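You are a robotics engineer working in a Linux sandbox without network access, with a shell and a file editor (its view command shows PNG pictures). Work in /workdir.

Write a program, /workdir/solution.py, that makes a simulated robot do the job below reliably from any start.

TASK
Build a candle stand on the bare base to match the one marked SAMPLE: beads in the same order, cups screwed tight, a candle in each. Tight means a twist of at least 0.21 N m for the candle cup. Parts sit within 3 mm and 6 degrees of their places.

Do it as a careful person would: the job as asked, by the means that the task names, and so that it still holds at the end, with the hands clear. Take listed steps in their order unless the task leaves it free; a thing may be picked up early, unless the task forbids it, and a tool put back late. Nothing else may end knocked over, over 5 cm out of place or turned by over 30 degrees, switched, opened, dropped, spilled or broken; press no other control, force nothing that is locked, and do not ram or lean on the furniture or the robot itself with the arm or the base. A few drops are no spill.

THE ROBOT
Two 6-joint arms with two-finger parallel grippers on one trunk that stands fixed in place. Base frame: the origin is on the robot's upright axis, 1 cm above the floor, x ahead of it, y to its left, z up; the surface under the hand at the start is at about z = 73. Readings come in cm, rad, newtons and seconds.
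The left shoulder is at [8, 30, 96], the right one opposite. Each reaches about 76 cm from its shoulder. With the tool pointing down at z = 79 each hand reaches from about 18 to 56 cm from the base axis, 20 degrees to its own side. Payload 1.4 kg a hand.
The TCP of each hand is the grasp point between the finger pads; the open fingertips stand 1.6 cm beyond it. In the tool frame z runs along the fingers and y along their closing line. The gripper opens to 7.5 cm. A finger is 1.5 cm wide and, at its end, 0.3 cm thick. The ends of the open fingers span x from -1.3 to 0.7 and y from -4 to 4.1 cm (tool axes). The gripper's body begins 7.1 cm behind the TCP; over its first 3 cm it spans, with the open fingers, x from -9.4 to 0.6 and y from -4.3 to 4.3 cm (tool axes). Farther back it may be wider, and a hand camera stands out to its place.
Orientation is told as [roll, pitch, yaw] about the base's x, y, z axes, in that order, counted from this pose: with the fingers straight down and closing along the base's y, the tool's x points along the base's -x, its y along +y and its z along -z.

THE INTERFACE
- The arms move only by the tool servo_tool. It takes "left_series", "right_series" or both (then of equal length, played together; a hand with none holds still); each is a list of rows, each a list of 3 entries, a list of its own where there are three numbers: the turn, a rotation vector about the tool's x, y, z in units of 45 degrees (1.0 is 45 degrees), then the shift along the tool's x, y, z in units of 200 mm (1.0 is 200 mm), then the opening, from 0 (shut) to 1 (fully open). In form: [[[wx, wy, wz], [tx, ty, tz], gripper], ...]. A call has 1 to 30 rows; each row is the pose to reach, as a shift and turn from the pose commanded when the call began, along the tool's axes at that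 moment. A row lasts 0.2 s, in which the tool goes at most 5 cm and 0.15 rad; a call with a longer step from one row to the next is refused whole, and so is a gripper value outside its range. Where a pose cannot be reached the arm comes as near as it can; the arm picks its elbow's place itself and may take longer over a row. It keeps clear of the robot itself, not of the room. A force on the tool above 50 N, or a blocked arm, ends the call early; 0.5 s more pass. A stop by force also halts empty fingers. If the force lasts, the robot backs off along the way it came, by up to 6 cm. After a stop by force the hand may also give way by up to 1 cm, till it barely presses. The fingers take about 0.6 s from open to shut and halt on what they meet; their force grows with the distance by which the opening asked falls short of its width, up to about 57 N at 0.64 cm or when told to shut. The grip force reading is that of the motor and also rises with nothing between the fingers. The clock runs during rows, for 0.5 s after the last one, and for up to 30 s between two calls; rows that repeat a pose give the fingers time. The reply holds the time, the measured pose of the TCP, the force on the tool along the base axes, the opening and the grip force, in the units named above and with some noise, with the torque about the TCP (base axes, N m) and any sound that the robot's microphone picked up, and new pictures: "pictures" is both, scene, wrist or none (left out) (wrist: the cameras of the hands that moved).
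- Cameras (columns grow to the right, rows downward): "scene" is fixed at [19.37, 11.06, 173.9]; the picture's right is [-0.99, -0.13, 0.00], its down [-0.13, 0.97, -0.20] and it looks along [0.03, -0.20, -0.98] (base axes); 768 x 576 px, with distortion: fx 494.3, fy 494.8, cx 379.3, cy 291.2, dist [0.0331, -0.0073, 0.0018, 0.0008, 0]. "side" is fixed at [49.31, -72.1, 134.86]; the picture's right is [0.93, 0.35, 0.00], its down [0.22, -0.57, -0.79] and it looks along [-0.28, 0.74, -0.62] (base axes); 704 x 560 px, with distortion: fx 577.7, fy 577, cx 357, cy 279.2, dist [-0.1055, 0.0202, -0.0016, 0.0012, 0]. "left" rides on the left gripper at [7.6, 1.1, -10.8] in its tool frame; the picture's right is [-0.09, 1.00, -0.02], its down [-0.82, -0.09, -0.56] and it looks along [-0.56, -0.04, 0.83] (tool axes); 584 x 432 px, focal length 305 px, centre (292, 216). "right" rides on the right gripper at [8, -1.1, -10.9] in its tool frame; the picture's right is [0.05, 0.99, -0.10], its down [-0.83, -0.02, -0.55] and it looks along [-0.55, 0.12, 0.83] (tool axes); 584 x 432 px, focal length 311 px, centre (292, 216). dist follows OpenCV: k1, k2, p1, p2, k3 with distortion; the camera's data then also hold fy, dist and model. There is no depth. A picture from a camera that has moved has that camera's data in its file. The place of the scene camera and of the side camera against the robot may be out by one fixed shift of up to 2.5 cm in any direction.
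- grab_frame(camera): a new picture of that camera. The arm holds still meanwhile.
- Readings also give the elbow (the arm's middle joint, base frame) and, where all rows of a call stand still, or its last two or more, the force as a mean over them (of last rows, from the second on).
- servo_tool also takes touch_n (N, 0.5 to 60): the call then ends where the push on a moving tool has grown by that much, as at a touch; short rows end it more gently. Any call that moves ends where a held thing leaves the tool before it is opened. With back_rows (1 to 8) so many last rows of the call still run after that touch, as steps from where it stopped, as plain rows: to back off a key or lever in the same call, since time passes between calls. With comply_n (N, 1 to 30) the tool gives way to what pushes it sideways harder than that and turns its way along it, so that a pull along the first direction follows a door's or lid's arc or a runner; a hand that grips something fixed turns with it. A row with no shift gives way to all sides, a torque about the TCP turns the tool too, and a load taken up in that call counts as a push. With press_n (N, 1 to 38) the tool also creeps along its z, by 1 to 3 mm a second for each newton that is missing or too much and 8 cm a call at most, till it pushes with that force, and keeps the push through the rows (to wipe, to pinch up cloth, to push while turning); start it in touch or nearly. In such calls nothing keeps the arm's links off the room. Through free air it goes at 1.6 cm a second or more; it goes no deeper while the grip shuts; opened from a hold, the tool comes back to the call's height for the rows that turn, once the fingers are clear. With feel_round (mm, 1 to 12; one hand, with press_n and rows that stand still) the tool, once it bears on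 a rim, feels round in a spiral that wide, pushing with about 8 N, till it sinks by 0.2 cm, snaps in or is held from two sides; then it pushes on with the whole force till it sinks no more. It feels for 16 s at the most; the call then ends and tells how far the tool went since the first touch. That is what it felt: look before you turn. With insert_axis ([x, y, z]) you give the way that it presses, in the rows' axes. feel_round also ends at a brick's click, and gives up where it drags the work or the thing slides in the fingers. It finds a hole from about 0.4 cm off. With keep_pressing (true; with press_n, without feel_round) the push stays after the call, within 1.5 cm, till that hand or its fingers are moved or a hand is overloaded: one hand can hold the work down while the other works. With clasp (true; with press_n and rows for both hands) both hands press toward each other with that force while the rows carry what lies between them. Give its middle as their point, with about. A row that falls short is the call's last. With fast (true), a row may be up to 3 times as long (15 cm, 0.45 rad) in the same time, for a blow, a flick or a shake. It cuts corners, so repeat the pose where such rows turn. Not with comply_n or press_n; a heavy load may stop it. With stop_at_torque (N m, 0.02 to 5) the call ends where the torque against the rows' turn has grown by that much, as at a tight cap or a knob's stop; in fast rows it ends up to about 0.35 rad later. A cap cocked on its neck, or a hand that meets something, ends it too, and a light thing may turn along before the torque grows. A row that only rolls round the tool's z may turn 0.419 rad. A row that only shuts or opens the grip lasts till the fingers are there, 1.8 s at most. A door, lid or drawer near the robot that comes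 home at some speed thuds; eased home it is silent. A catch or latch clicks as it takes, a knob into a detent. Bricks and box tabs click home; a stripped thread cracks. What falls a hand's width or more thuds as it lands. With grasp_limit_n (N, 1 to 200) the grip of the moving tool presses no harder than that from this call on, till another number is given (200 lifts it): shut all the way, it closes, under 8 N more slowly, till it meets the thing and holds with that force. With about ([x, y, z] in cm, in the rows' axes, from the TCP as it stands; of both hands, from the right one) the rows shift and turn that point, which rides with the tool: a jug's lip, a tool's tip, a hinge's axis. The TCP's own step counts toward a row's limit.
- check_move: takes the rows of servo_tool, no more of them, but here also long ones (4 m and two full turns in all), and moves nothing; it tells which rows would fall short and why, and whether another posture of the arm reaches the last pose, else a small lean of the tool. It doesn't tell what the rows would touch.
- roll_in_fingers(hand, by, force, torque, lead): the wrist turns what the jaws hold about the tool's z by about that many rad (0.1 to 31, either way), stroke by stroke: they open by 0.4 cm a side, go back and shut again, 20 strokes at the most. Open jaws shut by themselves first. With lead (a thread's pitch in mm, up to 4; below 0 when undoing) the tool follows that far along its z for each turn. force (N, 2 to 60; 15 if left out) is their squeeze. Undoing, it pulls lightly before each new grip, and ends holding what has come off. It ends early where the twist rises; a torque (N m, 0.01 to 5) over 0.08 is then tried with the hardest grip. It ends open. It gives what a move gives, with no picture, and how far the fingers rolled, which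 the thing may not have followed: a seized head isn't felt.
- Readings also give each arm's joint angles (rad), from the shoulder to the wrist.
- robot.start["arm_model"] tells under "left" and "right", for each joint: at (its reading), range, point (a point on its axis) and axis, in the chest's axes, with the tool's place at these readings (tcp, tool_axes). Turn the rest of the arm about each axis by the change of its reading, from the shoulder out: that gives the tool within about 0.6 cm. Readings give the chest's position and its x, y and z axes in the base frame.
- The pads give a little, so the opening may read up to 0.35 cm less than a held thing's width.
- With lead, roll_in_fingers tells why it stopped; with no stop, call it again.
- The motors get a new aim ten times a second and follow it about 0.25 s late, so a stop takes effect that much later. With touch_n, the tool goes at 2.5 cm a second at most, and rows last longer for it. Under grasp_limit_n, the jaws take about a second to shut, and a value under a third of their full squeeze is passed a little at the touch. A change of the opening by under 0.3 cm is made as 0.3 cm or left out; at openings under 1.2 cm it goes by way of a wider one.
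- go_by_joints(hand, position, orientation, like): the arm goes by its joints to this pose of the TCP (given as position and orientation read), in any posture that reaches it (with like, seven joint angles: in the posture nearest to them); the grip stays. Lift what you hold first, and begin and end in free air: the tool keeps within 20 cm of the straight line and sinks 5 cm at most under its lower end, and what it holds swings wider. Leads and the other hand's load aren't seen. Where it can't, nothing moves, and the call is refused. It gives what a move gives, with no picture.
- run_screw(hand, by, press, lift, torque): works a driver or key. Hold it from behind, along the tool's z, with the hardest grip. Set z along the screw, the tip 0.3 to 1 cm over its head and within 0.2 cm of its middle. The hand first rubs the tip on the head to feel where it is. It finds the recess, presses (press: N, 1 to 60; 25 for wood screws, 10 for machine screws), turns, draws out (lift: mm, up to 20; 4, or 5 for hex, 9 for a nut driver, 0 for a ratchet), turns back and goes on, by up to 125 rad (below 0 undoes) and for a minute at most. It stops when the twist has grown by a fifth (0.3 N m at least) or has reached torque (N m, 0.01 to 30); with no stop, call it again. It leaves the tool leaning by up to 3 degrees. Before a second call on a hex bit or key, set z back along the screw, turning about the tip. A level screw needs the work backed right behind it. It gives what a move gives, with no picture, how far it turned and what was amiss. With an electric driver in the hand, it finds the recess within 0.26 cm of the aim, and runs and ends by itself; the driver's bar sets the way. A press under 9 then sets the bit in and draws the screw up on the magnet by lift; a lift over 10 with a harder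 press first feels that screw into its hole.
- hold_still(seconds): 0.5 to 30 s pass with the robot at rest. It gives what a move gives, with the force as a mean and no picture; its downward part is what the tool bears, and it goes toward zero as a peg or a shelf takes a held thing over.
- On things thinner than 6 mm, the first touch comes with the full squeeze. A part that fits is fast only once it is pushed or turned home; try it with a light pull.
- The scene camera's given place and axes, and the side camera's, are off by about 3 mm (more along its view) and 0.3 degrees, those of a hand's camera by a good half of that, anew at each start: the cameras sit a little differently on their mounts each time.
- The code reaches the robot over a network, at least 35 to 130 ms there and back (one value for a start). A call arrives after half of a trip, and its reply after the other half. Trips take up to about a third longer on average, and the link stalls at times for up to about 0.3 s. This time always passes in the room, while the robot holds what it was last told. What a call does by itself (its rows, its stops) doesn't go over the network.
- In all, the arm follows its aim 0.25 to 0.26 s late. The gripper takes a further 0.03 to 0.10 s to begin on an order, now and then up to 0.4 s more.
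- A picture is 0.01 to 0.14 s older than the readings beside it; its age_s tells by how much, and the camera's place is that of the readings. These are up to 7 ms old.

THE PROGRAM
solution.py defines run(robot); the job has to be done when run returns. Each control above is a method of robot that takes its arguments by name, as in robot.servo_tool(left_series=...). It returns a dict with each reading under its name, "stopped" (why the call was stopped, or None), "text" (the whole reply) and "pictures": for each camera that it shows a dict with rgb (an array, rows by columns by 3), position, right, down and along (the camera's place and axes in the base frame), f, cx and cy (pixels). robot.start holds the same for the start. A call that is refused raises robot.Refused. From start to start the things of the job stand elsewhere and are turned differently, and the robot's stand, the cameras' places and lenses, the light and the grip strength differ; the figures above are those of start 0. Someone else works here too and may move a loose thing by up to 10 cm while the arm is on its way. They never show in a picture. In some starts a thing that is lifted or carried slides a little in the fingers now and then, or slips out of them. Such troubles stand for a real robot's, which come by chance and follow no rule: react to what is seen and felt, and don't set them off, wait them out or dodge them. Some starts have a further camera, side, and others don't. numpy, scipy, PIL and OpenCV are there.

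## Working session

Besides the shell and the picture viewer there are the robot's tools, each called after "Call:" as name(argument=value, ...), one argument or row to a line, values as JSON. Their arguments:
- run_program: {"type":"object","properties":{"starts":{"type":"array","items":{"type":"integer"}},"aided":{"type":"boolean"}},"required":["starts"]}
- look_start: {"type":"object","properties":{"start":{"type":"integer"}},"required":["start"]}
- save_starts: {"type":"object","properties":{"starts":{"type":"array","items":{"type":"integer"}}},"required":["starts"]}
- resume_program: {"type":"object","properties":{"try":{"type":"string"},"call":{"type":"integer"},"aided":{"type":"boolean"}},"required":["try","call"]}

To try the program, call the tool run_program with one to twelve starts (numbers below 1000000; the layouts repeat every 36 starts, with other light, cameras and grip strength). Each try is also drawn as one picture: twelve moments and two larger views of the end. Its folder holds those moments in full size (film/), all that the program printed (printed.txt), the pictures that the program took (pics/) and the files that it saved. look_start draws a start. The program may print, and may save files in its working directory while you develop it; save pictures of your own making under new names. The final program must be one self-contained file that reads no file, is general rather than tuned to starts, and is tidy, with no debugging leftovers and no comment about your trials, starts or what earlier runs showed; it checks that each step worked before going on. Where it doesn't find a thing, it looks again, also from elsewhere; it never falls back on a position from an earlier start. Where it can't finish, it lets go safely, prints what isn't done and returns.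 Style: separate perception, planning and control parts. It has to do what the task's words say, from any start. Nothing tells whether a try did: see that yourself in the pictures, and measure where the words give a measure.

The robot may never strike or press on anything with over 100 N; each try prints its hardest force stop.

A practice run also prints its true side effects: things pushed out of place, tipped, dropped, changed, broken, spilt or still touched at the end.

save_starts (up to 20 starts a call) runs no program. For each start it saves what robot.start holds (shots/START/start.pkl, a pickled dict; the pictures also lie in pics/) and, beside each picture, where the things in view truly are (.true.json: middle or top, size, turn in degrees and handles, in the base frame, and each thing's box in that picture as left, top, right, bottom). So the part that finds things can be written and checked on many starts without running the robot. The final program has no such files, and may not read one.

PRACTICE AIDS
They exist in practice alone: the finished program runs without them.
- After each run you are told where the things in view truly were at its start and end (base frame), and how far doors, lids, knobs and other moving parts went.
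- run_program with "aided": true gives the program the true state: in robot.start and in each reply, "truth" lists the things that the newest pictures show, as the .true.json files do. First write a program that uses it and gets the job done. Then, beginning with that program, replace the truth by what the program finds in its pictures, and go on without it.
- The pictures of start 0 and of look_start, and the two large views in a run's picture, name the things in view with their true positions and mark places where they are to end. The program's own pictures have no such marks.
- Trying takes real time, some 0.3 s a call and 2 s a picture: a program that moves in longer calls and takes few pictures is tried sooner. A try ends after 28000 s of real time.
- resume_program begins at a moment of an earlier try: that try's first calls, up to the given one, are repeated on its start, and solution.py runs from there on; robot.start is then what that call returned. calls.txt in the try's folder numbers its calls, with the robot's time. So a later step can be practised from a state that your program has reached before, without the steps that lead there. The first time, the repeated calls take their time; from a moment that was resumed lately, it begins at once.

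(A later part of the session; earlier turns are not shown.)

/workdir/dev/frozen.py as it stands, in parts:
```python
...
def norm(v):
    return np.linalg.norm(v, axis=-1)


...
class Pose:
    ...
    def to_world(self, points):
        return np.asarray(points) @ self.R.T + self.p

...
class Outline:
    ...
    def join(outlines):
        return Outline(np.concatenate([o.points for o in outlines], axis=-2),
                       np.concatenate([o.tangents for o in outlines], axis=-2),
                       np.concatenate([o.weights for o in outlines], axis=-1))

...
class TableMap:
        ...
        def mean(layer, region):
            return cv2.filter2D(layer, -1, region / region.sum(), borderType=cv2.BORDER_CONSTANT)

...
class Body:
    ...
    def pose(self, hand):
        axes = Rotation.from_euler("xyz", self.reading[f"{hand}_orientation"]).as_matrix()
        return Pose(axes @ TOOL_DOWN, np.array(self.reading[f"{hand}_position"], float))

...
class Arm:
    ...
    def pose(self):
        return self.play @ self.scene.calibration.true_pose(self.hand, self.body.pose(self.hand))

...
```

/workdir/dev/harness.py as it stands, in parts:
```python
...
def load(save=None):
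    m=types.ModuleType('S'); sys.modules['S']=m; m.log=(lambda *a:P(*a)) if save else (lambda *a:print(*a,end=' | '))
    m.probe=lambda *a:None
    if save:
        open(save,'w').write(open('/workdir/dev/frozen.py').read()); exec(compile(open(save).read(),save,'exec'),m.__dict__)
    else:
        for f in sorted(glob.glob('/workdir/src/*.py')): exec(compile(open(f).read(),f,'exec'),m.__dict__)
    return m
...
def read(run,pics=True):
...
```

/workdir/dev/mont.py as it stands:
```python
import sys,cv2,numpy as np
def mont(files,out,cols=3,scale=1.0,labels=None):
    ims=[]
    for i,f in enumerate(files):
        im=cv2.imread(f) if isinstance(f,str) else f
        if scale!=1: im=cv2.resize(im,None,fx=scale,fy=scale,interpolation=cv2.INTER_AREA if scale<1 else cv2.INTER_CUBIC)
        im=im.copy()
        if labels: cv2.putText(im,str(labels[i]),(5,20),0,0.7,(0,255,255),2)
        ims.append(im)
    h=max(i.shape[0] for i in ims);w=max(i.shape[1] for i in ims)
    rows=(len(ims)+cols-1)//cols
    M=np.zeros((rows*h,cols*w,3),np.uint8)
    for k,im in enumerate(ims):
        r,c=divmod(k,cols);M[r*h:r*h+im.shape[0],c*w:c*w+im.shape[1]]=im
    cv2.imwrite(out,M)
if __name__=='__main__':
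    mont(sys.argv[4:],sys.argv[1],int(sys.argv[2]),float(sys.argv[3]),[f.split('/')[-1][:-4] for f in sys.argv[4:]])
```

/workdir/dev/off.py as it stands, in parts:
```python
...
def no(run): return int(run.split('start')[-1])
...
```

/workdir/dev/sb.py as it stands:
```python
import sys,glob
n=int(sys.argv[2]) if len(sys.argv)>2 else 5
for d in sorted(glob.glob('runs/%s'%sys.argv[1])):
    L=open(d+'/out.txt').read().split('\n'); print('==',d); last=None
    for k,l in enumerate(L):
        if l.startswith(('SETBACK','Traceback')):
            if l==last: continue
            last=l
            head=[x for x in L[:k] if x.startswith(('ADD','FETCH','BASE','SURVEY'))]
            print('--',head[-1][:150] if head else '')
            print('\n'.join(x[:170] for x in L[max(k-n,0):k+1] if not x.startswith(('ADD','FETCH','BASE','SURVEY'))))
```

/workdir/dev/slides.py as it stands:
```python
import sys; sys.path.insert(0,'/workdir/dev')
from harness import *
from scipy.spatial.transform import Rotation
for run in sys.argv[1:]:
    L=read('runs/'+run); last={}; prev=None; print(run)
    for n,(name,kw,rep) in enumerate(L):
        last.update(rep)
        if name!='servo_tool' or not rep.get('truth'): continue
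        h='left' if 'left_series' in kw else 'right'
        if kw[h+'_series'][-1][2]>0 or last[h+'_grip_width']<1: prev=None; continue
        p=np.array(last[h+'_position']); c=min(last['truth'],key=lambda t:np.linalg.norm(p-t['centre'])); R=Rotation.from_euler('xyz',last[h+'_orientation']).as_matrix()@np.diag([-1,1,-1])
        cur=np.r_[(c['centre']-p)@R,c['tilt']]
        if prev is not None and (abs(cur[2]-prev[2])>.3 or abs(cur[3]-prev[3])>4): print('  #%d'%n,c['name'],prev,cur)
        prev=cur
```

```bash
cd /workdir; grep -n "cup #\|pull" runs/018_start77/out.txt | cut -c1-150 | head -75; sed -n '/ADD 0 candle/,/SETBACK/p' runs/018_start93/out.txt | grep -v "align\|look #" | cut -c1-120 | head -50; python3 dev/slides.py 018_start93
```

```text
332:   cup #499 turn 200 d 1.0 dz -0.12 [3.7, -1.8, 5.1] 0.09 T 80.5 -164.0 0 [42.2, 31.6] -23.0 0
333:  pull 0.07
341:   cup #512 press 0 d 3.7 dz -0.21 [-2.4, -0.5, 16.0] 0.01 T 80.5 -164.0 0 [42.2, 31.6] -23.0 0
342:   cup #513 turn 200 d 3.7 dz -0.25 [-0.6, -0.9, 15.0] 0.06 T 80.5 -1.0 0 [42.2, 31.6] -23.0 0
346:   cup #523 press 0 d 4.1 dz -0.21 [3.4, 0.1, 18.2] 0.02 T 80.5 -1.0 0 [42.3, 31.6] -23.0 0
347:   cup #524 turn 200 d 4.1 dz -0.36 [0.2, -0.9, 16.9] 0.06 T 80.4 156.0 0 [42.5, 31.7] -22.0 0
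350:   cup #533 press 0 d 4.3 dz -0.24 [-0.9, 1.0, 17.6] 0.03 T 80.4 156.0 0 [42.4, 31.7] -23.0 0
351:   cup #534 turn 200 d 4.3 dz -0.28 [-0.6, -2.1, 16.6] 0.1 T 80.4 -44.0 0 [42.5, 31.8] -22.0 0
354:   cup #542 press 0 d 3.6 dz -0.18 [0.6, 1.0, 15.8] 0.05 T 80.4 -45.0 0 [42.5, 31.9] -22.0 0
356:   cup #543 stop 101 d 3.6 dz 0.02 [1.3, 0.3, -0.3] -0.06 T 80.3 -146.0 0 [42.5, 31.8] -22.0 0
357:   cup #547 press 101 d 8.3 dz -0.44 [-8.6, -1.0, 28.9] -0.03 T 80.3 -146.0 0 [42.5, 31.8] -22.0 0
358:   cup #548 turn 105 d 8.3 dz -0.48 [-0.2, -0.1, 29.3] 0.31 T 80.3 -147.0 0 [42.5, 31.8] -22.0 0
359:   cup #549 turn 109 d 8.3 dz -0.46 [-5.6, -1.9, 30.3] 0.46 T 80.3 -149.0 0 [42.6, 31.8] -22.0 0
360:   cup #550 turn 113 d 8.3 dz -0.50 [-1.5, -0.9, 28.3] 0.37 T 80.3 -153.0 0 [43.0, 32.4] -25.0 0
361:   cup #551 turn 117 d 8.3 dz -0.55 [0.7, -0.5, 29.4] 0.39 T 80.3 -157.0 0 [43.1, 32.6] -26.0 0
362:   cup #552 turn 121 d 8.3 dz -0.57 [-0.1, -1.7, 29.2] 0.34 T 80.3 -161.0 0 [43.6, 33.2] -30.0 0
363:   cup #553 turn 125 d 8.3 dz -0.60 [-0.1, 0.4, 29.3] 0.36 T 80.3 -165.0 0 [44.3, 33.7] -34.0 0
364:   cup #556 press 125 d 11.4 dz -1.17 [-9.8, -0.1, 38.3] 0.18 T 80.3 -166.0 0 [44.4, 33.7] -34.0 0
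365:   cup #557 turn 129 d 11.4 dz -1.18 [-3.3, -0.6, 38.3] 0.32 T 80.3 -169.0 0 [45.0, 34.1] -38.0 0
366:   cup #558 turn 133 d 11.4 dz -1.19 [1.0, -0.7, 38.3] 0.31 T 80.3 -173.0 0 [45.8, 34.5] -41.0 0
367:   cup #559 turn 137 d 11.4 dz -1.20 [-5.1, 1.9, 36.8] 0.3 T 80.3 -176.0 0 [46.5, 34.9] -45.0 0
368:   cup #563 press 137 d 5.1 dz -0.32 [4.5, -0.2, 18.6] 0.23 T 80.3 -176.0 0 [46.5, 34.9] -45.0 0
369:   cup #564 turn 200 d 5.1 dz -0.21 [-4.1, -2.6, 18.4] 0.29 T 80.6 120.0 4 [55.9, 35.9] -108.0 4
381:   cup #642 press 0 d 4.6 dz -0.20 [0.2, 0.6, 16.1] 0.06 T 80.3 119.0 0 [53.5, 36.8] -109.0 0
383:   cup #643 stop 13 d 4.6 dz 0.01 [0.8, -0.2, -0.5] -0.09 T 80.3 106.0 0 [55.4, 36.2] -122.0 0
384:   cup #647 press 13 d 8.6 dz -0.43 [-7.6, -0.9, 28.5] 0.05 T 80.3 106.0 0 [55.4, 36.2] -122.0 0
385:   cup #648 turn 17 d 8.6 dz -0.43 [-4.9, -0.5, 27.8] 0.35 T 80.3 104.0 0 [55.9, 36.1] -124.0 0
386:   cup #649 turn 21 d 8.6 dz -0.52 [0.2, -1.2, 29.1] 0.44 T 80.3 101.0 0 [56.4, 35.9] -127.0 0
387:   cup #650 turn 25 d 8.6 dz -0.51 [-0.2, -0.4, 28.8] 0.36 T 80.3 97.0 0 [57.0, 35.6] -130.0 0
388:   cup #651 turn 29 d 8.6 dz -0.54 [2.5, 0.5, 28.4] 0.39 T 80.3 93.0 0 [57.7, 35.1] -134.0 0
389:   cup #652 turn 33 d 8.6 dz -0.52 [-1.1, 0.4, 28.0] 0.33 T 80.3 89.0 0 [58.3, 34.6] -138.0 0
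390:   cup #653 turn 37 d 8.6 dz -0.50 [1.4, 0.2, 29.4] 0.21 T 80.3 84.0 0 [58.9, 34.1] -142.0 0
391:   cup #656 press 37 d 12.0 dz -1.19 [-10.8, 0.1, 38.5] 0.15 T 80.3 84.0 0 [59.0, 34.1] -143.0 0
392:   cup #657 turn 41 d 12.0 dz -1.20 [-7.5, -0.8, 37.5] 0.33 T 80.3 81.0 0 [59.6, 33.6] -146.0 0
393:   cup #658 turn 45 d 12.0 dz -1.22 [1.6, -0.9, 38.9] 0.58 T 80.3 78.0 0 [59.8, 33.5] -147.0 0
394:   cup #659 turn 49 d 12.0 dz -1.22 [-0.9, -0.4, 37.4] 0.63 T 80.3 75.0 0 [59.8, 33.5] -147.0 0
ADD 0 candle left [36.85 -3.38] t 1260
    settle [ 0.49 -0.02  0.24] [-0.17  0.65 -1.91  0.96  0.11  0.6 ]
    settle [ 0.2   0.03 -0.  ] [-0.29  0.78 -2.16  1.05  0.07  0.5 ]
  width 2.86
  held [-0.18 -0.07  4.29] 0.45 size 0.964
    settle [-0.61 -0.25 -0.26] [ 0.04  0.32 -1.08  0.68  0.13  0.91]
    settle [-0.21 -0.06 -0.22] [ 0.17  0.26 -0.72  0.43  0.26  1.04]
    settle [-0.02 -0.05 -0.12] [ 0.2   0.27 -0.59  0.27  0.24  1.11]
    settle [ 0.01  0.05 -0.04] [ 0.2   0.23 -0.5   0.14  0.31  1.1 ]
   poised [ 0.07  0.16 -0.41]
    settle [-0.05 -0.02 -0.08] [ 0.27  0.3  -0.43  0.11  0.38  1.12]
   poised [ 0.03 -0.06 -0.38]
  peck candle [-0.05 -0.02 -0.13] [-0.    0.02 -0.14]
    settle [0.05 0.01 0.07] [ 0.12  0.34 -0.6   0.25  0.14  0.88]
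   poised [-0.06 -0.06 -0.51]
  peck candle [-0.01 -0.06 -0.12] [-0.06 -0.01 -0.14]
    settle [-0.07 -0.04 -0.  ] [ 0.25  0.26 -0.49  0.23  0.25  0.9 ]
    settle [0.02 0.02 0.03] [ 0.2   0.23 -0.5   0.23  0.21  0.88]
   poised [ 0.15 -0.03 -0.47]
  SLID [ 0.34  0.03 -0.42] [0.1  1.33 0.  ] 0.46
  peck candle [ 0.2  -0.04  0.85] [0.55 0.01 0.41]
    settle [-0.01  0.01  0.15] [ 0.16  0.11 -0.61  0.45  0.18  0.87]
    settle [ 0.01 -0.    0.14] [ 0.2   0.04 -0.7   0.6   0.25  0.99]
   poised [-0.15 -0.02 -0.61]
  peck candle [-0.13 -0.04 -0.53] [-0.15 -0.05 -0.56]
    settle [ 0.07 -0.05  0.18] [ 0.28 -0.28 -0.67  0.59  0.29  1.17]
    settle [0.03 0.03 0.17] [ 0.3  -0.25 -0.9   0.87  0.32  1.03]
    settle [ 0.07 -0.01  0.15] [ 0.34 -0.19 -1.16  1.14  0.36  1.04]
    settle [-0.01  0.02  0.12] [ 0.37 -0.32 -1.16  1.2   0.45  1.11]
   poised [ 0.    0.12 -0.57]
  peck candle [ 0.01  0.13 -0.51] [-0.03  0.14 -0.54]
    settle [-0.03 -0.05  0.14] [ 0.36 -0.52 -1.18  1.36  0.34  1.15]
    settle [0.06 0.05 0.16] [ 0.31 -0.41 -1.5   1.7   0.33  1.1 ]
    settle [-0.05 -0.06  0.16] [ 0.35 -0.61 -1.47  1.8   0.31  1.17]
    settle [ 0.04 -0.09  0.13] [ 0.4  -0.62 -1.62  1.98  0.24  1.17]
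    settle [-0.03  0.03  0.11] [ 0.42 -0.65 -1.72  2.17  0.31  1.18]
   poised [ 0.08 -0.1  -0.55]
  peck candle [ 0.08 -0.13 -0.46] [ 0.05 -0.08 -0.49]
    settle [-0.01  0.03  0.11] [ 0.34 -0.69 -1.85  2.39  0.22  0.98]
   poised [ 0.27  0.04 -0.55]
  SLID [-0.69  0.    0.52] [-0.3 -1.2  0. ] 0.56
  peck candle [ 0.76  0.04 -0.26] [0.09 0.   0.26]
    settle [ 0.    0.07 -0.51] [ 0.26 -0.39 -1.32  1.5   0.24  0.87]
    settle [-0.08  0.   -0.5 ] [ 0.19 -0.14 -0.99  1.    0.14  0.84]
    settle [-0.06  0.01 -0.37] [ 0.21  0.01 -0.7   0.59  0.22  0.96]
    settle [-0.03 -0.04 -0.15] [ 0.3  -0.06 -0.44  0.29  0.32  1.09]
    settle [ 0.03  0.01 -0.06] [ 0.28  0.09 -0.53  0.32  0.28  1.04]
  SLID [ 0.56 -0.06  0.3 ] [ 0.54  1.22 -0.  ] 0.42
   poised [ 0.3  -0.01 -0.07]
    settle [-0.04  0.03 -0.09] [ 0.17  0.27 -0.56  0.34  0.19  0.99]
018_start93
  #301 pearl bead [ 0.72 -0.11  1.14  0.  ] [-0.06 -0.17  0.78  0.  ]
  #408 candle cup [-0.15 -0.23  0.67  0.  ] [-0.19 -0.32  0.29  0.  ]
  #409 candle cup [-0.19 -0.32  0.29  0.  ] [-0.05 -0.19  0.6   0.  ]
  #419 candle cup [ 0.07 -0.21  0.6   0.  ] [ 0.03 -0.35  0.19  0.  ]
  #420 candle cup [ 0.03 -0.35  0.19  0.  ] [ 0.03 -0.18  0.5   0.  ]
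  #429 candle cup [ 0.14 -0.21  0.76  0.  ] [ 0.03 -0.36  0.32  0.  ]
  #430 candle cup [ 0.03 -0.36  0.32  0.  ] [ 0.03 -0.24  0.7   0.  ]
  #440 candle cup [-0.02 -0.2   0.81  0.  ] [-0.06 -0.37  0.36  0.  ]
  #441 candle cup [-0.06 -0.37  0.36  0.  ] [-0.09 -0.23  0.73  0.  ]
  #451 candle cup [-0.03 -0.21  0.77  0.  ] [-0.08 -0.32  0.3   0.  ]
  #452 candle cup [-0.08 -0.32  0.3   0.  ] [-0.07 -0.2   0.7   0.  ]
  #462 candle cup [-0.03 -0.18  0.96  0.  ] [-0.06 -0.28  0.59  0.  ]
  #463 candle cup [-0.06 -0.28  0.59  0.  ] [-0.07 -0.18  0.9   0.  ]
  #468 candle cup [ 0.   -0.19  0.74  0.  ] [-0.12 -0.17  0.33  0.  ]
  #475 candle cup [-0.14  0.05  0.45  0.  ] [ 0.11 -0.03  0.83  0.  ]
  #610 candle cup [-0.17 -0.28  0.28  0.  ] [-0.18 -0.3   0.81  0.  ]
  #714 candle cup [-0.12 -0.13  0.31  0.  ] [-0.06 -0.03  0.72  0.  ]
  #744 wax candle [0.03 0.34 1.45 0.  ] [-0.28 -0.13  1.14  1.  ]
  #792 wax candle [-0.27 -0.12  1.02  3.  ] [-0.34 -0.1   0.81 10.  ]
  #817 wax candle [-0.36 -0.06  0.82 11.  ] [-0.46 -0.13  0.29 30.  ]
  #864 wax candle [-0.27 -0.18  0.2  37.  ] [-0.25 -0.13  0.19 32.  ]
  #868 wax candle [-0.26 -0.13  0.2  28.  ] [-0.28  0.01  0.31 22.  ]
  #874 wax candle [-0.55 -0.27  0.54 29.  ] [-0.17 -0.21  0.4  17.  ]
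  #876 wax candle [-0.17 -0.21  0.4  17.  ] [-0.56  0.08  0.37 27.  ]
  #886 wax candle [-0.22 -0.16  0.29 22.  ] [-0.11  0.01  0.33 17.  ]
  #888 wax candle [-0.11  0.01  0.33 17.  ] [ 0.11 -0.    0.61 12.  ]
  #890 wax candle [ 0.11 -0.    0.61 12.  ] [0.02 0.02 0.5  4.  ]
  #892 wax candle [0.02 0.02 0.5  4.  ] [ 0.03 -0.37  0.46 26.  ]
  #894 wax candle [ 0.03 -0.37  0.46 26.  ] [-0.06 -0.17  0.5   7.  ]
  #898 wax candle [-0.25 -0.27  0.48 11.  ] [-0.13 -0.08  0.37 17.  ]
  #900 wax candle [-0.13 -0.08  0.37 17.  ] [-0.12 -0.22  0.36 26.  ]
  #937 wax candle [-0.23  0.02  0.28 21.  ] [-0.34  0.07  0.26 26.  ]
  #1034 wax candle [0.11 0.35 1.42 0.  ] [-0.29 -0.05  1.12  0.  ]
```

```bash
cd /workdir && for s in 84 109 111 79 81 82; do python3 dev/sb.py 018_start$s 3; done; sed -n '/ADD . cup/,/SETBACK/p' runs/018_start114/out.txt | grep "ADD\|peck\|pull\|SLID\|held\|SETB\|turn 200 d 1.0\|stop .* d 1.0" | cut -c1-140 | head -50
cat > dev/pecks.py <<'EOF'
import sys,glob,collections
C=collections.defaultdict(list)
for d in sorted(glob.glob('runs/%s'%sys.argv[1])):
    k=None
    for l in open(d+'/out.txt'):
        if l.startswith('ADD'): k=l.split()[2]; C[k].append(0)
        if l.startswith('  peck'): C[k][-1]+=1
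    for k in C: C[k].append(-1)
for k in C: print(k,''.join(' ' if n<0 else '%x'%min(n,15) for n in C[k]))
EOF
python3 dev/pecks.py '018*'; ls -d runs/018*
```

```text
== runs/018_start84
-- ADD 1 metal left [33.02  5.71] t 302
    settle [-0.04 -0.03 -0.04] [ 0.22 -0.38 -0.18  0.14  0.19  0.24]
   align [ 0.01  0.12 -0.07] 0.90
   look #192 base None n 2 play [-0.01 -0.04  0.01] tb 74.44 sc 0.997 met[33  6] 0.07
SETBACK a metal is not where it was
-- ADD 2 cup left [ 40.37 -10.88] t 742
   look #449 base 0.59 n 1 play [-0. -0.  0.] tb 74.40 sc 0.998
  #450 TEXT ['left hand out of reach, approached as far as the arm can: row 15 (row 15: joint 4 at its end (1 is at the shoulder); short by 1.2 cm and 0.017 rad)']
SETBACK the left arm stopped: the arm fell short
== runs/018_start109
-- ADD 2 crystal left [47.42 10.36] t 249
   align [-0.16 -0.15 -0.06] 3.73
   look #149 base 0.72 n 5 play [ 0.12  0.07 -0.  ] tb 74.00 sc 0.972 cry[47 10] 0.09
SETBACK the crystal is not where it was
== runs/018_start111
-- FETCH metal left [44.58 19.6 ] [34.4   5.   74.86] lean 0
   align [-0.15 -0.37 -0.03] 1.64
   look #345 base None n 3 play [ 0.05  0.2  -0.03] tb 74.88 sc 0.974 cup[42 12] 0.08
SETBACK a cup is not where it was
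== runs/018_start79
-- FETCH pearl right [21.17 -8.61] [22.4  -7.   74.99] lean 0
    settle [0.11 0.15 0.33] [ 0.25 -0.48 -0.17  0.44  0.33  0.39]
   align [0. 0. 0.] -0.00
   look #200 base None n 2 play [ 0.01 -0.04 -0.02] tb 75.10 sc 0.985 pea[21 -9] 0.09 cry[ 22 -25] 0.09
SETBACK a pearl is not where it was
== runs/018_start81
-- ADD 0 cup left [55.79 41.04] t 456
   cup #458 turn 31 d 4.8 dz -0.35 [2.6, 1.3, 32.0] 0.57 T 81.1 -101.0 0 [39.7, 13.1] 0.0 0
   align [-0.02  0.1  -0.  ] 0.81
   look #462 base 0.48 n 2 play [-0.02 -0.05 -0.  ] tb 75.06 sc 0.957
SETBACK no cup was found
== runs/018_start82
-- FETCH crystal left [40.54 11.47] [33.2   6.2  73.65] lean 0
    settle [ 0.18 -0.11  0.22] [ 0.06 -0.21 -0.07 -0.05  0.14  0.16]
   align [0.17 0.25 0.  ] 0.70
   look #112 base None n 1 play [0.01 0.01 0.01] tb 73.69 sc 1.015 cry[41 11] 0.06
SETBACK a crystal is not where it was
ADD 0 cup left [28.96 21.21] t 557
  held [-0.15 -0.05  2.07] 0.48 size 1.006
  peck cup [ 0.09 -0.08  0.42] [ 0.13 -0.04  0.41]
   cup #360 turn 200 d 1.0 dz -0.16 [-2.0, -1.4, 6.7] 0.1 T 81.5 87.0 0 [42.5, 42.3] -82.0 0
  pull 0.15
ADD 2 cup left [38.42 20.76] t 715
  held [-0.09 -0.04  1.95] 0.50 size 0.989
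  SLID [ 0.37  0.06 -0.24] [-0.26  1.35  0.  ] 0.57
  peck cup [ 0.09  0.03 -0.18] [-0.05  0.04 -0.22]
  peck cup [ 0.05  0.05 -0.2 ] [ 0.04  0.07 -0.21]
  peck cup [ 0.08  0.05 -0.17] [ 0.04  0.05 -0.22]
  peck cup [-0.1   0.02 -0.15] [-0.11  0.05 -0.18]
  peck cup [0.25 0.01 0.19] [0.17 0.02 0.19]
  peck cup [0.26 0.06 0.21] [0.24 0.04 0.17]
  peck cup [ 0.23 -0.02  0.19] [0.16 0.06 0.15]
  peck cup [-0.23 -0.11 -0.16] [-0.23 -0.08 -0.2 ]
  peck cup [0.13 0.05 0.17] [ 0.11 -0.01  0.15]
  peck cup [-0.04  0.03  0.19] [ 0.12 -0.01  0.17]
  peck cup [ 0.13 -0.09  0.19] [0.09 0.01 0.17]
  peck cup [-0.17 -0.14 -0.15] [-0.14 -0.13 -0.19]
SETBACK the cup doesn't go on
ADD 2 cup left [37.21 14.3 ] t 1017
  held [-0.2 -0.1  1.8] 0.46 size 1.007
  peck cup [ 0.01 -0.04  0.39] [ 0.02 -0.06  0.38]
  pull 0.13
ADD 1 cup left [40.54 23.89] t 1186
  held [-0.12 -0.1   1.95] 0.48 size 1.004
  peck cup [ 0.05 -0.04  0.37] [ 0.12 -0.05  0.37]
   cup #739 turn 200 d 1.0 dz -0.17 [2.7, -1.0, 7.5] 0.09 T 85.9 160.0 0 [42.3, 42.3] -81.0 0
  pull 0.10
ADD 0 candle left [28.43 14.96] t 1368
  held [-0.14 -0.05  4.95] 0.56 size 0.970
  peck candle [0.09 0.02 0.83] [0.1  0.03 0.83]
ADD 2 candle left [36.05  1.22] t 1415
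  held [-0.22 -0.05  4.69] 0.49 size 0.968
  peck candle [0.14 0.   0.76] [0.14 0.04 0.74]
ADD 1 candle left [52.42 31.09] t 1473
  held [-0.06 -0.04  4.97] 0.67 size 0.980
  peck candle [0.12 0.03 0.88] [0.09 0.03 0.88]
crystal 11 1011 111 111 111 111 111 111 111 111 111 111 
pearl 111 111 111 111 111 111 111 111 111 111 111 1101 
metal 1 11 11 11 101 11 11 11 011 11 11 11 
cup 111 122 1c11 10000 132 111 111 1011 112 312 171 
candle 111 112 111  211 171 111 111 111 111 b11 
runs/018_start101
runs/018_start109
runs/018_start111
runs/018_start114
runs/018_start77
runs/018_start79
runs/018_start81
runs/018_start82
runs/018_start84
runs/018_start85
runs/018_start86
runs/018_start93
```

```bash
cd /workdir && cat dev/moves.py dev/ov.py dev/slides.py; for s in 84 109 111 79 81 82 93; do python3 dev/moves.py 018_start$s; done
```

```text
"""when did things move (aided runs)"""
import sys; sys.path.insert(0,'/workdir/dev')
from harness import *
def moves(run,a=0,b=9999):
    L=read(run); known=[]; last={}
    for n,(name,kw,rep) in enumerate(L):
        last.update(rep)
        for t in rep.get('truth') or []:
            if 'mailer' in t['name']: continue
            c=np.array(t['centre']); same=[k for k in known if k[0]==t['name']]
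            if any(np.linalg.norm(k[1]-c)<.45 and abs(k[2]-t.get('tilt',0))<6 for k in same): continue
            known.append((t['name'],c,t.get('tilt',0)))
            d=min(np.linalg.norm(c-last[h+'_position']) for h in('left','right'))
            if n and a<=n<=b and (d>4.5 or t.get('tilt',0)>5): print(n,t['name'],c,'tilt',t.get('tilt'),'yaw',t['yaw'],'hand %.0f'%d,end=' | ')
    print()
if __name__=='__main__': moves('runs/'+sys.argv[1],*map(int,sys.argv[2:]))
from off import *
def loadviews(run):
    b,V,L=views_of(run); byn={v.n:v for v in V}; f=open(run+'/views.pkl','rb'); out={}
    while True:
        try: d=pickle.load(f)
        except Exception: break
        v=byn[d['n']]; v.pose,v.true_tool,v.d=d['pose'],d['true_tool'],d; out[d['n']]=v
    return out,L
def overlay(v,box=None,k=3):
    d=v.d; im=bgr(v,.6)
    if box is None:
        c=v.project(v.true_tool.to_world([0,0,2.5])).astype(int); box=(c[0]-100,max(c[1]-130,0),200,200)
    x,y,w,h=box; im=cv2.resize(im[y:y+h,x:x+w],None,fx=k,fy=k,interpolation=cv2.INTER_CUBIC)
    if d['base']:
        fr=Pose(turn(d['base'].yaw*UP),np.r_[d['base'].xy,d['table']])
        draw(im,v,stand_outline(d['stacks'],fr.to_local(v.pose.p)/d['scale']).placed(fr,d['scale']),(0,255,0),k,(x,y))
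    for p in d['parts']: draw(im,v,outline_of(p.shape,Pose(np.eye(3),np.r_[p.spot.xy,d['table']]),d['scale'],v),(255,255,0),k,(x,y))
    if d['load'] and d['load'].kind!='base': draw(im,v,outline_of(SHAPES[d['load'].kind],v.true_tool@d['load'].pose,d['scale'],v),(255,0,0),k,(x,y))
    return im
if __name__=='__main__':
    ims=[];lab=[];full=sys.argv[1]=='full'
    for a in sys.argv[2:]:
        r,ns=a.split(':'); V,L=loadviews('runs/'+r)
        for n in ns.split(','):
            v=V[int(n)] if int(n)>0 else list(V.values())[int(n)]
            ims.append(overlay(v,(0,0,584,432),1) if full else overlay(v)); lab.append('%s %d'%(r[9:],v.n))
    mont(ims,'view/a.png',min(3,len(ims)),1,lab)
import sys; sys.path.insert(0,'/workdir/dev')
from harness import *
from scipy.spatial.transform import Rotation
for run in sys.argv[1:]:
    L=read('runs/'+run); last={}; prev=None; print(run)
    for n,(name,kw,rep) in enumerate(L):
        last.update(rep)
        if name!='servo_tool' or not rep.get('truth'): continue
        h='left' if 'left_series' in kw else 'right'
        if kw[h+'_series'][-1][2]>0 or last[h+'_grip_width']<1: prev=None; continue
        p=np.array(last[h+'_position']); c=min(last['truth'],key=lambda t:np.linalg.norm(p-t['centre'])); R=Rotation.from_euler('xyz',last[h+'_orientation']).as_matrix()@np.diag([-1,1,-1])
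        cur=np.r_[(c['centre']-p)@R,c['tilt']]
        if prev is not None and (abs(cur[2]-prev[2])>.3 or abs(cur[3]-prev[3])>4): print('  #%d'%n,c['name'],prev,cur)
        prev=cur
25 sample candle stand [80.3 -5.2 82.6] tilt 0 yaw -102.0 hand 37 | 79 bare stand base [48.  37.9 83.4] tilt 7 yaw -98.0 hand 3 | 191 metal bead [35.3  0.6 74.7] tilt 0 yaw -118.0 hand 6 | 584 bare stand base [46.8 36.6 79.1] tilt 0 yaw -98.0 hand 8 | 584 crystal bead [45.7 28.3 76.4] tilt 0 yaw -90.0 hand 17 | 584 candle cup [45.7 28.2 80.9] tilt 0 yaw 60.0 hand 17 | 689 pearl bead [45.7 28.2 78.6] tilt 0 yaw 161.0 hand 11 | 
3 earring box [37.5 66.1 74.8] tilt 0 yaw -61.0 hand 36 | 19 sample candle stand [75.4 29.3 82.6] tilt 0 yaw -61.0 hand 41 | 96 crystal bead [33.8 17.  74.9] tilt 0 yaw -112.0 hand 15 | 223 bare stand base [44.7 22.1 79.1] tilt 0 yaw 53.0 hand 10 | 435 crystal bead [40.2 15.5 76.6] tilt 0 yaw -144.0 hand 5 | 444 bare stand base [45.4 22.1 79.1] tilt 0 yaw 54.0 hand 9 | 444 pearl bead [45.4 22.1 78.6] tilt 0 yaw -167.0 hand 9 | 444 metal bead [45.4 22.2 76.6] tilt 0 yaw -96.0 hand 10 | 444 crystal bead [45.4 22.2 80.7] tilt 0 yaw -32.0 hand 9 | 444 metal bead [45.4 22.2 82.7] tilt 0 yaw -122.0 hand 8 | 444 crystal bead [50.2 28.8 76.6] tilt 0 yaw -103.0 hand 17 | 444 pearl bead [50.3 28.8 78.6] tilt 0 yaw 14.0 hand 17 | 453 crystal bead [40.7 15.5 76.6] tilt 0 yaw -144.0 hand 5 | 490 pearl bead [45.9 22.  78.6] tilt 0 yaw -166.0 hand 9 | 490 metal bead [45.9 22.1 82.7] tilt 0 yaw -122.0 hand 9 | 491 metal bead [45.9 22.1 76.6] tilt 0 yaw -96.0 hand 10 | 492 bare stand base [45.9 22.  79.1] tilt 0 yaw 54.0 hand 9 | 493 bare stand base [46.5 21.7 79.1] tilt 0 yaw 51.0 hand 9 | 493 crystal bead [41.4 15.4 76.6] tilt 0 yaw -146.0 hand 5 | 493 pearl bead [46.6 21.7 78.6] tilt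 0 yaw -169.0 hand 9 | 493 metal bead [46.5 21.8 76.6] tilt 0 yaw -99.0 hand 10 | 493 crystal bead [46.5 21.8 80.7] tilt 0 yaw -34.0 hand 9 | 493 metal bead [46.6 21.8 82.7] tilt 0 yaw -125.0 hand 9 | 493 crystal bead [51.6 28.1 76.6] tilt 0 yaw -106.0 hand 17 | 493 pearl bead [51.7 28.1 78.6] tilt 0 yaw 12.0 hand 17 | 494 bare stand base [47.  21.5 79.1] tilt 0 yaw 49.0 hand 9 | 494 metal bead [47.  21.5 76.6] tilt 0 yaw -101.0 hand 10 | 494 crystal bead [52.3 27.7 76.6] tilt 0 yaw -108.0 hand 17 | 494 pearl bead [52.4 27.7 78.6] tilt 0 yaw 9.0 hand 17 | 543 crystal bead [47.  21.6 80.7] tilt 0 yaw -37.0 hand 9 | 553 pearl bead [47.1 21.6 78.6] tilt 0 yaw -172.0 hand 9 | 553 metal bead [47.1 21.6 82.7] tilt 0 yaw -128.0 hand 9 | 636 crystal bead [41.9 15.5 76.6] tilt 0 yaw -149.0 hand 12 | 636 pearl bead [41.9 15.4 78.6] tilt 0 yaw -104.0 hand 11 | 681 bare stand base [47.5 21.7 79.2] tilt 1 yaw 49.0 hand 7 | 681 metal bead [47.5 21.8 76.6] tilt 1 yaw -101.0 hand 9 | 681 crystal bead [47.5 21.8 80.7] tilt 1 yaw -37.0 hand 5 | 681 crystal bead [52.8 28.  76.6] tilt 1 yaw -108.0 hand 12 | 681 pearl bead [52.9 27.9 78.7] tilt 1 yaw 9.0 hand 11 | 681 candle cup [42.1 15.5 81. ] tilt 1 yaw 39.0 hand 9 | 681 candle cup [52.9 27.8 81. ] tilt 1 yaw 150.0 hand 10 | 
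23 sample candle stand [74.   1.6 83.5] tilt 0 yaw -65.0 hand 36 | 74 bare stand base [57.8  4.7 80.2] tilt 2 yaw 88.0 hand 5 | 76 bare stand base [57.3  4.2 80.5] tilt 3 yaw 88.0 hand 5 | 77 bare stand base [57.7  3.9 81.6] tilt 2 yaw 87.0 hand 5 | 174 crystal bead [ 50.5 -24.8  77.5] tilt 0 yaw 174.0 hand 18 | 189 pearl bead [ 36.8 -16.2  84. ] tilt 7 yaw -71.0 hand 1 | 191 pearl bead [ 36.5 -15.7  82.3] tilt 6 yaw -71.0 hand 1 | 311 candle cup [41.6  8.3 76.1] tilt 0 yaw -115.0 hand 8 | 446 pearl bead [ 43.5 -20.3  79.5] tilt 0 yaw -142.0 hand 5 | 468 bare stand base [ 43.7 -20.3  80.1] tilt 0 yaw 148.0 hand 9 | 469 crystal bead [ 36.8 -16.   77.5] tilt 0 yaw 21.0 hand 17 | 509 crystal bead [ 51.  -24.8  77.5] tilt 0 yaw 174.0 hand 5 | 509 pearl bead [ 44.  -20.4  79.5] tilt 0 yaw -142.0 hand 9 | 509 metal bead [ 44.  -20.5  83.6] tilt 0 yaw -150.0 hand 9 | 510 metal bead [ 44.1 -20.4  77.5] tilt 0 yaw -42.0 hand 10 | 515 pearl bead [ 37.2 -16.1  79.6] tilt 0 yaw -70.0 hand 16 | 515 crystal bead [ 44.1 -20.5  81.6] tilt 0 yaw 51.0 hand 8 | 519 crystal bead [ 37.3 -16.1  77.5] tilt 0 yaw 21.0 hand 17 | 537 bare stand base [ 44.2 -20.5  80.1] tilt 0 yaw 149.0 hand 8 | 541 crystal bead [ 51.4 -25.1  77.5] tilt 0 yaw 174.0 hand 5 | 612 pearl bead [ 44.5 -20.5  79.5] tilt 0 yaw -143.0 hand 10 | 612 metal bead [ 44.5 -20.6  83.6] tilt 0 yaw -151.0 hand 9 | 620 metal bead [ 44.6 -20.6  77.5] tilt 0 yaw -43.0 hand 11 | 628 crystal bead [ 37.8 -15.9  77.5] tilt 0 yaw 20.0 hand 5 | 631 crystal bead [ 44.6 -20.6  81.6] tilt 0 yaw 49.0 hand 9 | 683 pearl bead [ 51.5 -25.1  79.5] tilt 0 yaw -160.0 hand 18 | 685 bare stand base [ 45.  -20.2  80.1] tilt 0 yaw 149.0 hand 9 | 685 crystal bead [ 52.1 -24.4  77.5] tilt 0 yaw 175.0 hand 18 | 685 pearl bead [ 45.  -20.1  79.6] tilt 0 yaw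 -141.0 hand 10 | 685 metal bead [ 45.  -20.2  83.6] tilt 0 yaw -149.0 hand 9 | 685 crystal bead [ 45.  -20.2  81.6] tilt 0 yaw 52.0 hand 9 | 685 metal bead [ 45.1 -20.2  77.5] tilt 0 yaw -41.0 hand 11 | 685 pearl bead [ 52.  -24.4  79.6] tilt 0 yaw -157.0 hand 18 | 685 candle cup [ 52.  -24.4  81.8] tilt 0 yaw -22.0 hand 17 | 690 candle cup [ 51.8 -25.1  81.8] tilt 0 yaw -25.0 hand 17 | 691 bare stand base [ 44.9 -20.8  80.1] tilt 0 yaw 146.0 hand 9 | 692 crystal bead [ 51.4 -26.1  77.5] tilt 0 yaw 170.0 hand 18 | 692 pearl bead [ 44.7 -21.2  79.5] tilt 0 yaw -146.0 hand 9 | 692 metal bead [ 44.7 -21.3  83.6] tilt 0 yaw -155.0 hand 9 | 692 crystal bead [ 44.7 -21.3  81.6] tilt 0 yaw 46.0 hand 9 | 692 metal bead [ 44.8 -21.3  77.5] tilt 0 yaw -46.0 hand 10 | 692 crystal bead [ 38.2 -16.4  77.5] tilt 0 yaw 17.0 hand 5 | 692 pearl bead [ 51.3 -26.1  79.5] tilt 0 yaw -163.0 hand 17 | 692 candle cup [ 51.3 -26.1  81.8] tilt 0 yaw -28.0 hand 17 | 693 bare stand base [ 44.5 -21.9  80.1] tilt 0 yaw 140.0 hand 9 | 693 crystal bead [ 50.8 -27.2  77.5] tilt 0 yaw 166.0 hand 18 | 693 pearl bead [ 44.5 -21.8  79.5] tilt 0 yaw -150.0 hand 10 | 693 metal bead [ 44.5 -21.9  83.6] tilt 0 yaw -158.0 hand 9 | 693 crystal bead [ 44.5 -21.9  81.6] tilt 0 yaw 43.0 hand 9 | 693 metal bead [ 44.6 -21.9  77.5] tilt 0 yaw -50.0 hand 10 | 693 pearl bead [ 50.8 -27.1  79.5] tilt 0 yaw -166.0 hand 18 | 693 candle cup [ 50.8 -27.1  81.8] tilt 0 yaw -31.0 hand 17 | 777 pearl bead [ 38.3 -16.6  79.6] tilt 0 yaw -77.0 hand 11 | 
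4 earring box [45.7 53.6 75.8] tilt 0 yaw -50.0 hand 32 | 539 pearl bead [25.4  8.1 79.7] tilt 0 yaw 89.0 hand 17 | 552 pearl bead [32.8  4.4 79.7] tilt 0 yaw -149.0 hand 9 | 612 bare stand base [33.4  5.  80.2] tilt 0 yaw -27.0 hand 9 | 612 crystal bead [33.4  5.  81.8] tilt 0 yaw -103.0 hand 9 | 612 pearl bead [40.8  1.2 79.7] tilt 0 yaw -40.0 hand 17 | 612 metal bead [33.4  5.  83.9] tilt 0 yaw -124.0 hand 9 | 612 pearl bead [33.4  5.  79.7] tilt 0 yaw -149.0 hand 9 | 612 crystal bead [40.7  1.2 77.6] tilt 0 yaw 61.0 hand 17 | 612 metal bead [33.4  5.  77.6] tilt 0 yaw 136.0 hand 9 | 612 candle cup [40.8  1.2 82. ] tilt 0 yaw -177.0 hand 17 | 647 bare stand base [32.7  5.3 80.7] tilt 2 yaw -27.0 hand 8 | 647 crystal bead [32.8  5.4 82.2] tilt 2 yaw -103.0 hand 8 | 647 pearl bead [40.1  1.7 79.8] tilt 2 yaw -40.0 hand 16 | 647 metal bead [32.8  5.4 84.3] tilt 2 yaw -123.0 hand 7 | 647 pearl bead [32.7  5.4 80.1] tilt 2 yaw -148.0 hand 8 | 647 crystal bead [40.   1.7 77.7] tilt 2 yaw 62.0 hand 17 | 647 metal bead [32.6  5.4 78.1] tilt 2 yaw 136.0 hand 9 | 647 crystal bead [25.2  9.1 78.4] tilt 2 yaw -44.0 hand 6 | 647 candle cup [40.2  1.6 82.1] tilt 2 yaw -177.0 hand 16 | 648 bare stand base [32.6  5.4 80.2] tilt 0 yaw -27.0 hand 8 | 648 metal bead [32.5  5.4 83.9] tilt 0 yaw -125.0 hand 7 | 648 metal bead [32.6  5.4 77.6] tilt 0 yaw 136.0 hand 10 | 648 crystal bead [25.2  9.1 77.6] tilt 0 yaw -44.0 hand 7 | 648 pearl bead [25.1  9.1 79.7] tilt 0 yaw 89.0 hand 5 | 
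3 earring box [39.1 64.9 75.1] tilt 0 yaw -58.0 hand 35 | 23 sample candle stand [75.7  6.3 82.8] tilt 0 yaw -64.0 hand 38 | 458 bare stand base [39.7 13.1 79.4] tilt 0 yaw 0.0 hand 9 | 458 metal bead [39.7 13.1 76.9] tilt 0 yaw 177.0 hand 10 | 458 pearl bead [39.8 13.1 78.9] tilt 0 yaw 154.0 hand 9 | 458 crystal bead [47.8 13.1 76.9] tilt 0 yaw -77.0 hand 17 | 458 metal bead [39.8 13.1 82.9] tilt 0 yaw 155.0 hand 8 | 458 crystal bead [39.8 13.1 80.9] tilt 0 yaw 100.0 hand 8 | 458 pearl bead [47.9 13.1 78.9] tilt 0 yaw -133.0 hand 17 | 605 crystal bead [31.8 12.5 76.9] tilt 0 yaw -115.0 hand 17 | 605 pearl bead [31.7 12.5 78.9] tilt 0 yaw -31.0 hand 17 | 605 candle cup [31.7 12.5 81.1] tilt 0 yaw -100.0 hand 16 | 609 bare stand base [40.1 12.5 79.4] tilt 0 yaw 0.0 hand 8 | 609 metal bead [40.1 12.5 76.9] tilt 0 yaw 178.0 hand 9 | 609 pearl bead [40.2 12.5 78.9] tilt 0 yaw 154.0 hand 8 | 609 crystal bead [48.3 12.6 76.9] tilt 0 yaw -76.0 hand 5 | 609 metal bead [40.2 12.6 82.9] tilt 0 yaw 155.0 hand 8 | 609 crystal bead [40.2 12.6 80.9] tilt 0 yaw 100.0 hand 8 | 715 pearl bead [32.1 12.2 78.9] tilt 0 yaw -32.0 hand 11 | 721 pearl bead [32.2 12.7 78.9] tilt 1 yaw -34.0 hand 10 | 721 candle cup [32.2 12.7 81.2] tilt 1 yaw -102.0 hand 9 | 
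25 sample candle stand [74.1 -8.3 82.8] tilt 0 yaw -89.0 hand 34 | 111 crystal bead [47.3 10.5 74.7] tilt 0 yaw -154.0 hand 7 | 
25 sample candle stand [81.7 -5.6 82.8] tilt 0 yaw -78.0 hand 38 | 78 bare stand base [60.1 -7.5 79.2] tilt 1 yaw -174.0 hand 5 | 81 bare stand base [60.6 -7.9 80.5] tilt 1 yaw -174.0 hand 5 | 226 pearl bead [ 34.1 -11.4  74.7] tilt 0 yaw -45.0 hand 11 | 455 crystal bead [32.1 30.8 76.4] tilt 0 yaw -5.0 hand 5 | 456 bare stand base [40.7 31.9 79.1] tilt 0 yaw -173.0 hand 9 | 461 metal bead [40.8 32.  76.4] tilt 0 yaw -16.0 hand 11 | 461 metal bead [40.8 31.9 82.9] tilt 0 yaw 30.0 hand 9 | 502 crystal bead [40.8 32.  80.8] tilt 0 yaw 78.0 hand 9 | 504 crystal bead [49.3 33.2 76.4] tilt 0 yaw 157.0 hand 7 | 562 pearl bead [40.6 32.2 78.6] tilt 0 yaw 59.0 hand 9 | 703 candle cup [32.4 31.1 81. ] tilt 0 yaw 136.0 hand 10 | 714 bare stand base [41.  32.3 79.2] tilt 0 yaw -172.0 hand 7 | 792 wax candle [32.2 31.1 85.5] tilt 10 yaw 145.0 hand 1 | 798 wax candle [32.6 31.1 85.9] tilt 11 yaw 146.0 hand 1 | 801 wax candle [33.1 31.1 86.4] tilt 12 yaw 145.0 hand 1 | 803 wax candle [33.2 31.2 85.7] tilt 12 yaw 145.0 hand 1 | 805 wax candle [33.1 31.2 87. ] tilt 11 yaw 145.0 hand 1 | 809 wax candle [33.7 31.5 85.9] tilt 11 yaw 145.0 hand 1 | 811 wax candle [34.3 31.4 85.8] tilt 11 yaw 146.0 hand 1 | 817 wax candle [36.5 31.6 84.9] tilt 30 yaw 145.0 hand 1 | 819 wax candle [35.4 31.6 85.6] tilt 33 yaw 144.0 hand 1 | 821 wax candle [35.8 31.6 85.3] tilt 33 yaw 145.0 hand 1 | 836 bare stand base [39.4 32.2 79.1] tilt 0 yaw -173.0 hand 9 | 836 crystal bead [48.1 33.3 76.4] tilt 0 yaw 157.0 hand 18 | 836 pearl bead [39.4 32.3 78.6] tilt 0 yaw 58.0 hand 9 | 836 metal bead [39.5 32.3 76.4] tilt 0 yaw -16.0 hand 11 | 836 pearl bead [48.  33.3 78.6] tilt 0 yaw 112.0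 hand 16 | 836 crystal bead [30.9 31.2 76.4] tilt 0 yaw -6.0 hand 10 | 836 metal bead [39.5 32.2 82.9] tilt 0 yaw 31.0 hand 7 | 836 wax candle [34.1 31.7 85.5] tilt 36 yaw 144.0 hand 1 | 836 crystal bead [39.4 32.3 80.8] tilt 0 yaw 77.0 hand 8 | 836 pearl bead [30.9 31.2 78.6] tilt 0 yaw 58.0 hand 7 | 836 candle cup [30.8 31.2 81. ] tilt 0 yaw 135.0 hand 5 | 836 candle cup [39.4 32.2 85.3] tilt 0 yaw -36.0 hand 6 | 836 candle cup [48.1 33.3 81. ] tilt 0 yaw 6.0 hand 16 | 838 wax candle [34.8 31.7 85. ] tilt 38 yaw 144.0 hand 1 | 841 bare stand base [37.9 32.3 79.1] tilt 0 yaw -173.0 hand 8 | 841 crystal bead [46.6 33.3 76.4] tilt 0 yaw 156.0 hand 17 | 841 pearl bead [37.9 32.3 78.6] tilt 0 yaw 57.0 hand 9 | 841 metal bead [38.  32.3 76.4] tilt 0 yaw -17.0 hand 10 | 841 pearl bead [46.5 33.3 78.6] tilt 0 yaw 111.0 hand 16 | 841 crystal bead [29.4 31.2 76.4] tilt 0 yaw -6.0 hand 9 | 841 metal bead [37.9 32.2 82.9] tilt 0 yaw 31.0 hand 6 | 841 wax candle [33.2 31.7 85. ] tilt 39 yaw 144.0 hand 1 | 841 crystal bead [37.9 32.3 80.8] tilt 0 yaw 77.0 hand 7 | 841 pearl bead [29.4 31.2 78.6] tilt 0 yaw 58.0 hand 7 | 841 candle cup [29.3 31.3 81. ] tilt 0 yaw 135.0 hand 5 | 841 candle cup [37.9 32.3 85.3] tilt 0 yaw -36.0 hand 5 | 841 candle cup [46.5 33.2 81. ] tilt 0 yaw 6.0 hand 15 | 857 wax candle [33.2 31.8 85.6] tilt 40 yaw 144.0 hand 1 | 864 bare stand base [38.7 32.3 79.1] tilt 0 yaw -174.0 hand 8 | 864 crystal bead [47.4 33.4 76.4] tilt 0 yaw 156.0 hand 16 | 864 pearl bead [38.7 32.4 78.6] tilt 0 yaw 57.0 hand 8 | 864 metal bead [38.8 32.4 76.4] tilt 0 yaw -17.0 hand 10 | 864 pearl bead [47.3 33.4 78.6] tilt 0 yaw 111.0 hand 15 | 864 crystal bead [30.2 31.3 76.4] tilt 0 yaw -6.0 hand 10 | 864 metal bead [38.7 32.3 82.9] tilt 0 yaw 31.0 hand 5 | 864 crystal bead [38.7 32.4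 80.8] tilt 0 yaw 77.0 hand 7 | 864 pearl bead [30.1 31.3 78.6] tilt 0 yaw 58.0 hand 8 | 864 candle cup [30.1 31.4 81. ] tilt 0 yaw 135.0 hand 6 | 864 candle cup [38.7 32.3 85.3] tilt 0 yaw -37.0 hand 5 | 864 candle cup [47.3 33.3 81. ] tilt 0 yaw 6.0 hand 14 | 865 wax candle [34.5 31.9 85.3] tilt 30 yaw 147.0 hand 0 | 868 wax candle [37.7 32.1 95.4] tilt 22 yaw 149.0 hand 0 | 870 wax candle [29.5 43.6 97.8] tilt 22 yaw 174.0 hand 1 | 872 wax candle [25.1 48.3 97.3] tilt 29 yaw 79.0 hand 1 | 874 wax candle [34.7 48.  97.1] tilt 17 yaw 175.0 hand 0 | 876 wax candle [28.7 23.3 97.2] tilt 27 yaw -149.0 hand 1 | 878 wax candle [34.4  8.1 96.8] tilt 25 yaw 162.0 hand 1 | 880 wax candle [22.7  5.6 96.7] tilt 22 yaw 91.0 hand 1 | 882 wax candle [30.2 17.4 96.8] tilt 22 yaw 87.0 hand 0 | 884 wax candle [34.8 32.2 96.8] tilt 22 yaw 137.0 hand 0 | 886 wax candle [40.4 16.1 96.9] tilt 17 yaw 116.0 hand 0 | 888 wax candle [31.5 -2.5 97.2] tilt 12 yaw 83.0 hand 1 | 892 wax candle [ 50.9   1.7 101. ] tilt 26 yaw 67.0 hand 1 | 894 wax candle [ 58.9  24.5 100.6] tilt 7 yaw 129.0 hand 1 | 896 wax candle [51.1 44.5 97.2] tilt 11 yaw 144.0 hand 1 | 898 wax candle [44.8 36.3 96.9] tilt 17 yaw 134.0 hand 0 | 900 wax candle [40.9 29.4 96.8] tilt 26 yaw 64.0 hand 0 | 934 wax candle [45.6 19.8 80. ] tilt 21 yaw 130.0 hand 0 | 936 wax candle [45.3 19.6 77.2] tilt 21 yaw 130.0 hand 0 | 937 wax candle [43.3 20.  77.2] tilt 26 yaw 129.0 hand 0 | 939 wax candle [46.1 19.9 75.1] tilt 90 yaw 81.0 hand 4 | 
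```

```bash
cd /workdir && cat > dev/t30.py <<'EOF'
"""error of the held part's place against the base, in tool axes, at the looks of insert"""
from off import *
def rows(run):
    L=read(run); f=open(run+'/views.pkl','rb'); cur=None; out=[]
    while True:
        try: d=pickle.load(f)
        except Exception: break
        ld=d['load']
        if not ld or ld.kind=='base': continue
        if d['fn'][-1]=='pick': cur=dict(run=run,kind=ld.kind,p0=ld.pose.p,n0=d['n'],looks=[]); out.append(cur); continue
        if 'insert' not in d['fn'] or not d['base']: continue
        T=L[d['n']][2].get('truth') or []
        b=[t for t in T if 'bare' in t['name']]; c=(d['true_tool']@ld.pose).to_world([0,0,d['scale']*{'candle':3.2,'cup':1.3}.get(ld.kind,1.06)])
        T=[t for t in T if {'candle':'wax'}.get(ld.kind,ld.kind) in t['name'] and norm(c-t['centre'])<2.5]
        if not(b and T): continue
        off=np.r_[d['base'].xy,d['table']+d['scale']*ROD_TIPS[1]/2]-b[0]['centre']
        cur['looks'].append((d['n'],(c-off-T[0]['centre'])@d['true_tool'].R,ld.pose.p-cur['p0'],T[0]['tilt']))
    return [o for o in out if len(o['looks'])>1]
if __name__=='__main__':
    E=collections.defaultdict(list)
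    for run in sorted(glob.glob('runs/'+sys.argv[1])):
        for o in rows(run):
            n,e,s,t=o['looks'][1]
            if norm(s)>0 or norm(e[:2])>.22 or t>3: print(no(run),n,o['kind'],'err',e,'slid',s,'tilt',t)
            else: E[o['kind']].append(e)
    for k,e in E.items(): print(k,len(e),np.mean(e,0),np.std(e,0))
EOF
python3 dev/t30.py '01[78]*'
```

```text
48 170 pearl err [ 0.38 -0.15 -0.17] slid [0. 0. 0.] tilt 1
73 98 crystal err [ 0.24 -0.07 -0.05] slid [0. 0. 0.] tilt 0
73 210 pearl err [-0.01 -0.    0.1 ] slid [-0.03  0.    0.9 ] tilt 1
73 488 cup err [-0.02 -0.02  0.26] slid [-0.21 -0.04  0.54] tilt 1
74 362 cup err [ 0.23 -0.03 -0.01] slid [0. 0. 0.] tilt 0
75 153 crystal err [-0.19  0.16 -0.07] slid [0. 0. 0.] tilt 0
109 141 pearl err [ 0.11 -0.09  0.01] slid [-0.06 -0.01  0.44] tilt 0
111 164 crystal err [-0.05  0.05 -0.12] slid [ 0.19 -0.02 -0.03] tilt 0
111 196 pearl err [ 0.21  0.17 -0.3 ] slid [0. 0. 0.] tilt 0
111 584 cup err [ 0.2  -0.16 -0.32] slid [0. 0. 0.] tilt 1
111 735 cup err [ 0.26 -0.02 -0.28] slid [0. 0. 0.] tilt 1
114 191 metal err [-0.36 -0.14  0.31] slid [-0.5  -0.06  0.41] tilt 0
114 356 cup err [ 0.23 -0.01  0.03] slid [0. 0. 0.] tilt 0
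114 443 cup err [ 0.32  0.11 -0.33] slid [ 0.37  0.06 -0.24] tilt 1
114 858 candle err [ 0.24 -0.05 -0.03] slid [0. 0. 0.] tilt 0
79 687 cup err [ 0.2  -0.13 -0.18] slid [0. 0. 0.] tilt 0
84 707 candle err [0.28 0.03 0.06] slid [0. 0. 0.] tilt 0
85 381 cup err [ 0.25  0.01 -0.11] slid [0. 0. 0.] tilt 0
85 693 candle err [ 0.19 -0.11  0.03] slid [0. 0. 0.] tilt 0
86 358 cup err [ 0.31 -0.03 -0.14] slid [0. 0. 0.] tilt 0
86 762 candle err [ 0.2   0.03 -0.09] slid [ 0.1  -0.01  0.61] tilt 0
93 305 pearl err [ 0.31  0.02 -0.03] slid [0. 0. 0.] tilt 1
crystal 46 [ 0.04 -0.01 -0.04] [0.08 0.06 0.08]
pearl 44 [ 0.05 -0.02 -0.05] [0.06 0.06 0.06]
metal 29 [ 0.09 -0.01 -0.06] [0.07 0.05 0.09]
cup 30 [0.09 0.   0.  ] [0.06 0.08 0.08]
candle 29 [0.07 0.02 0.06] [0.06 0.06 0.09]
```

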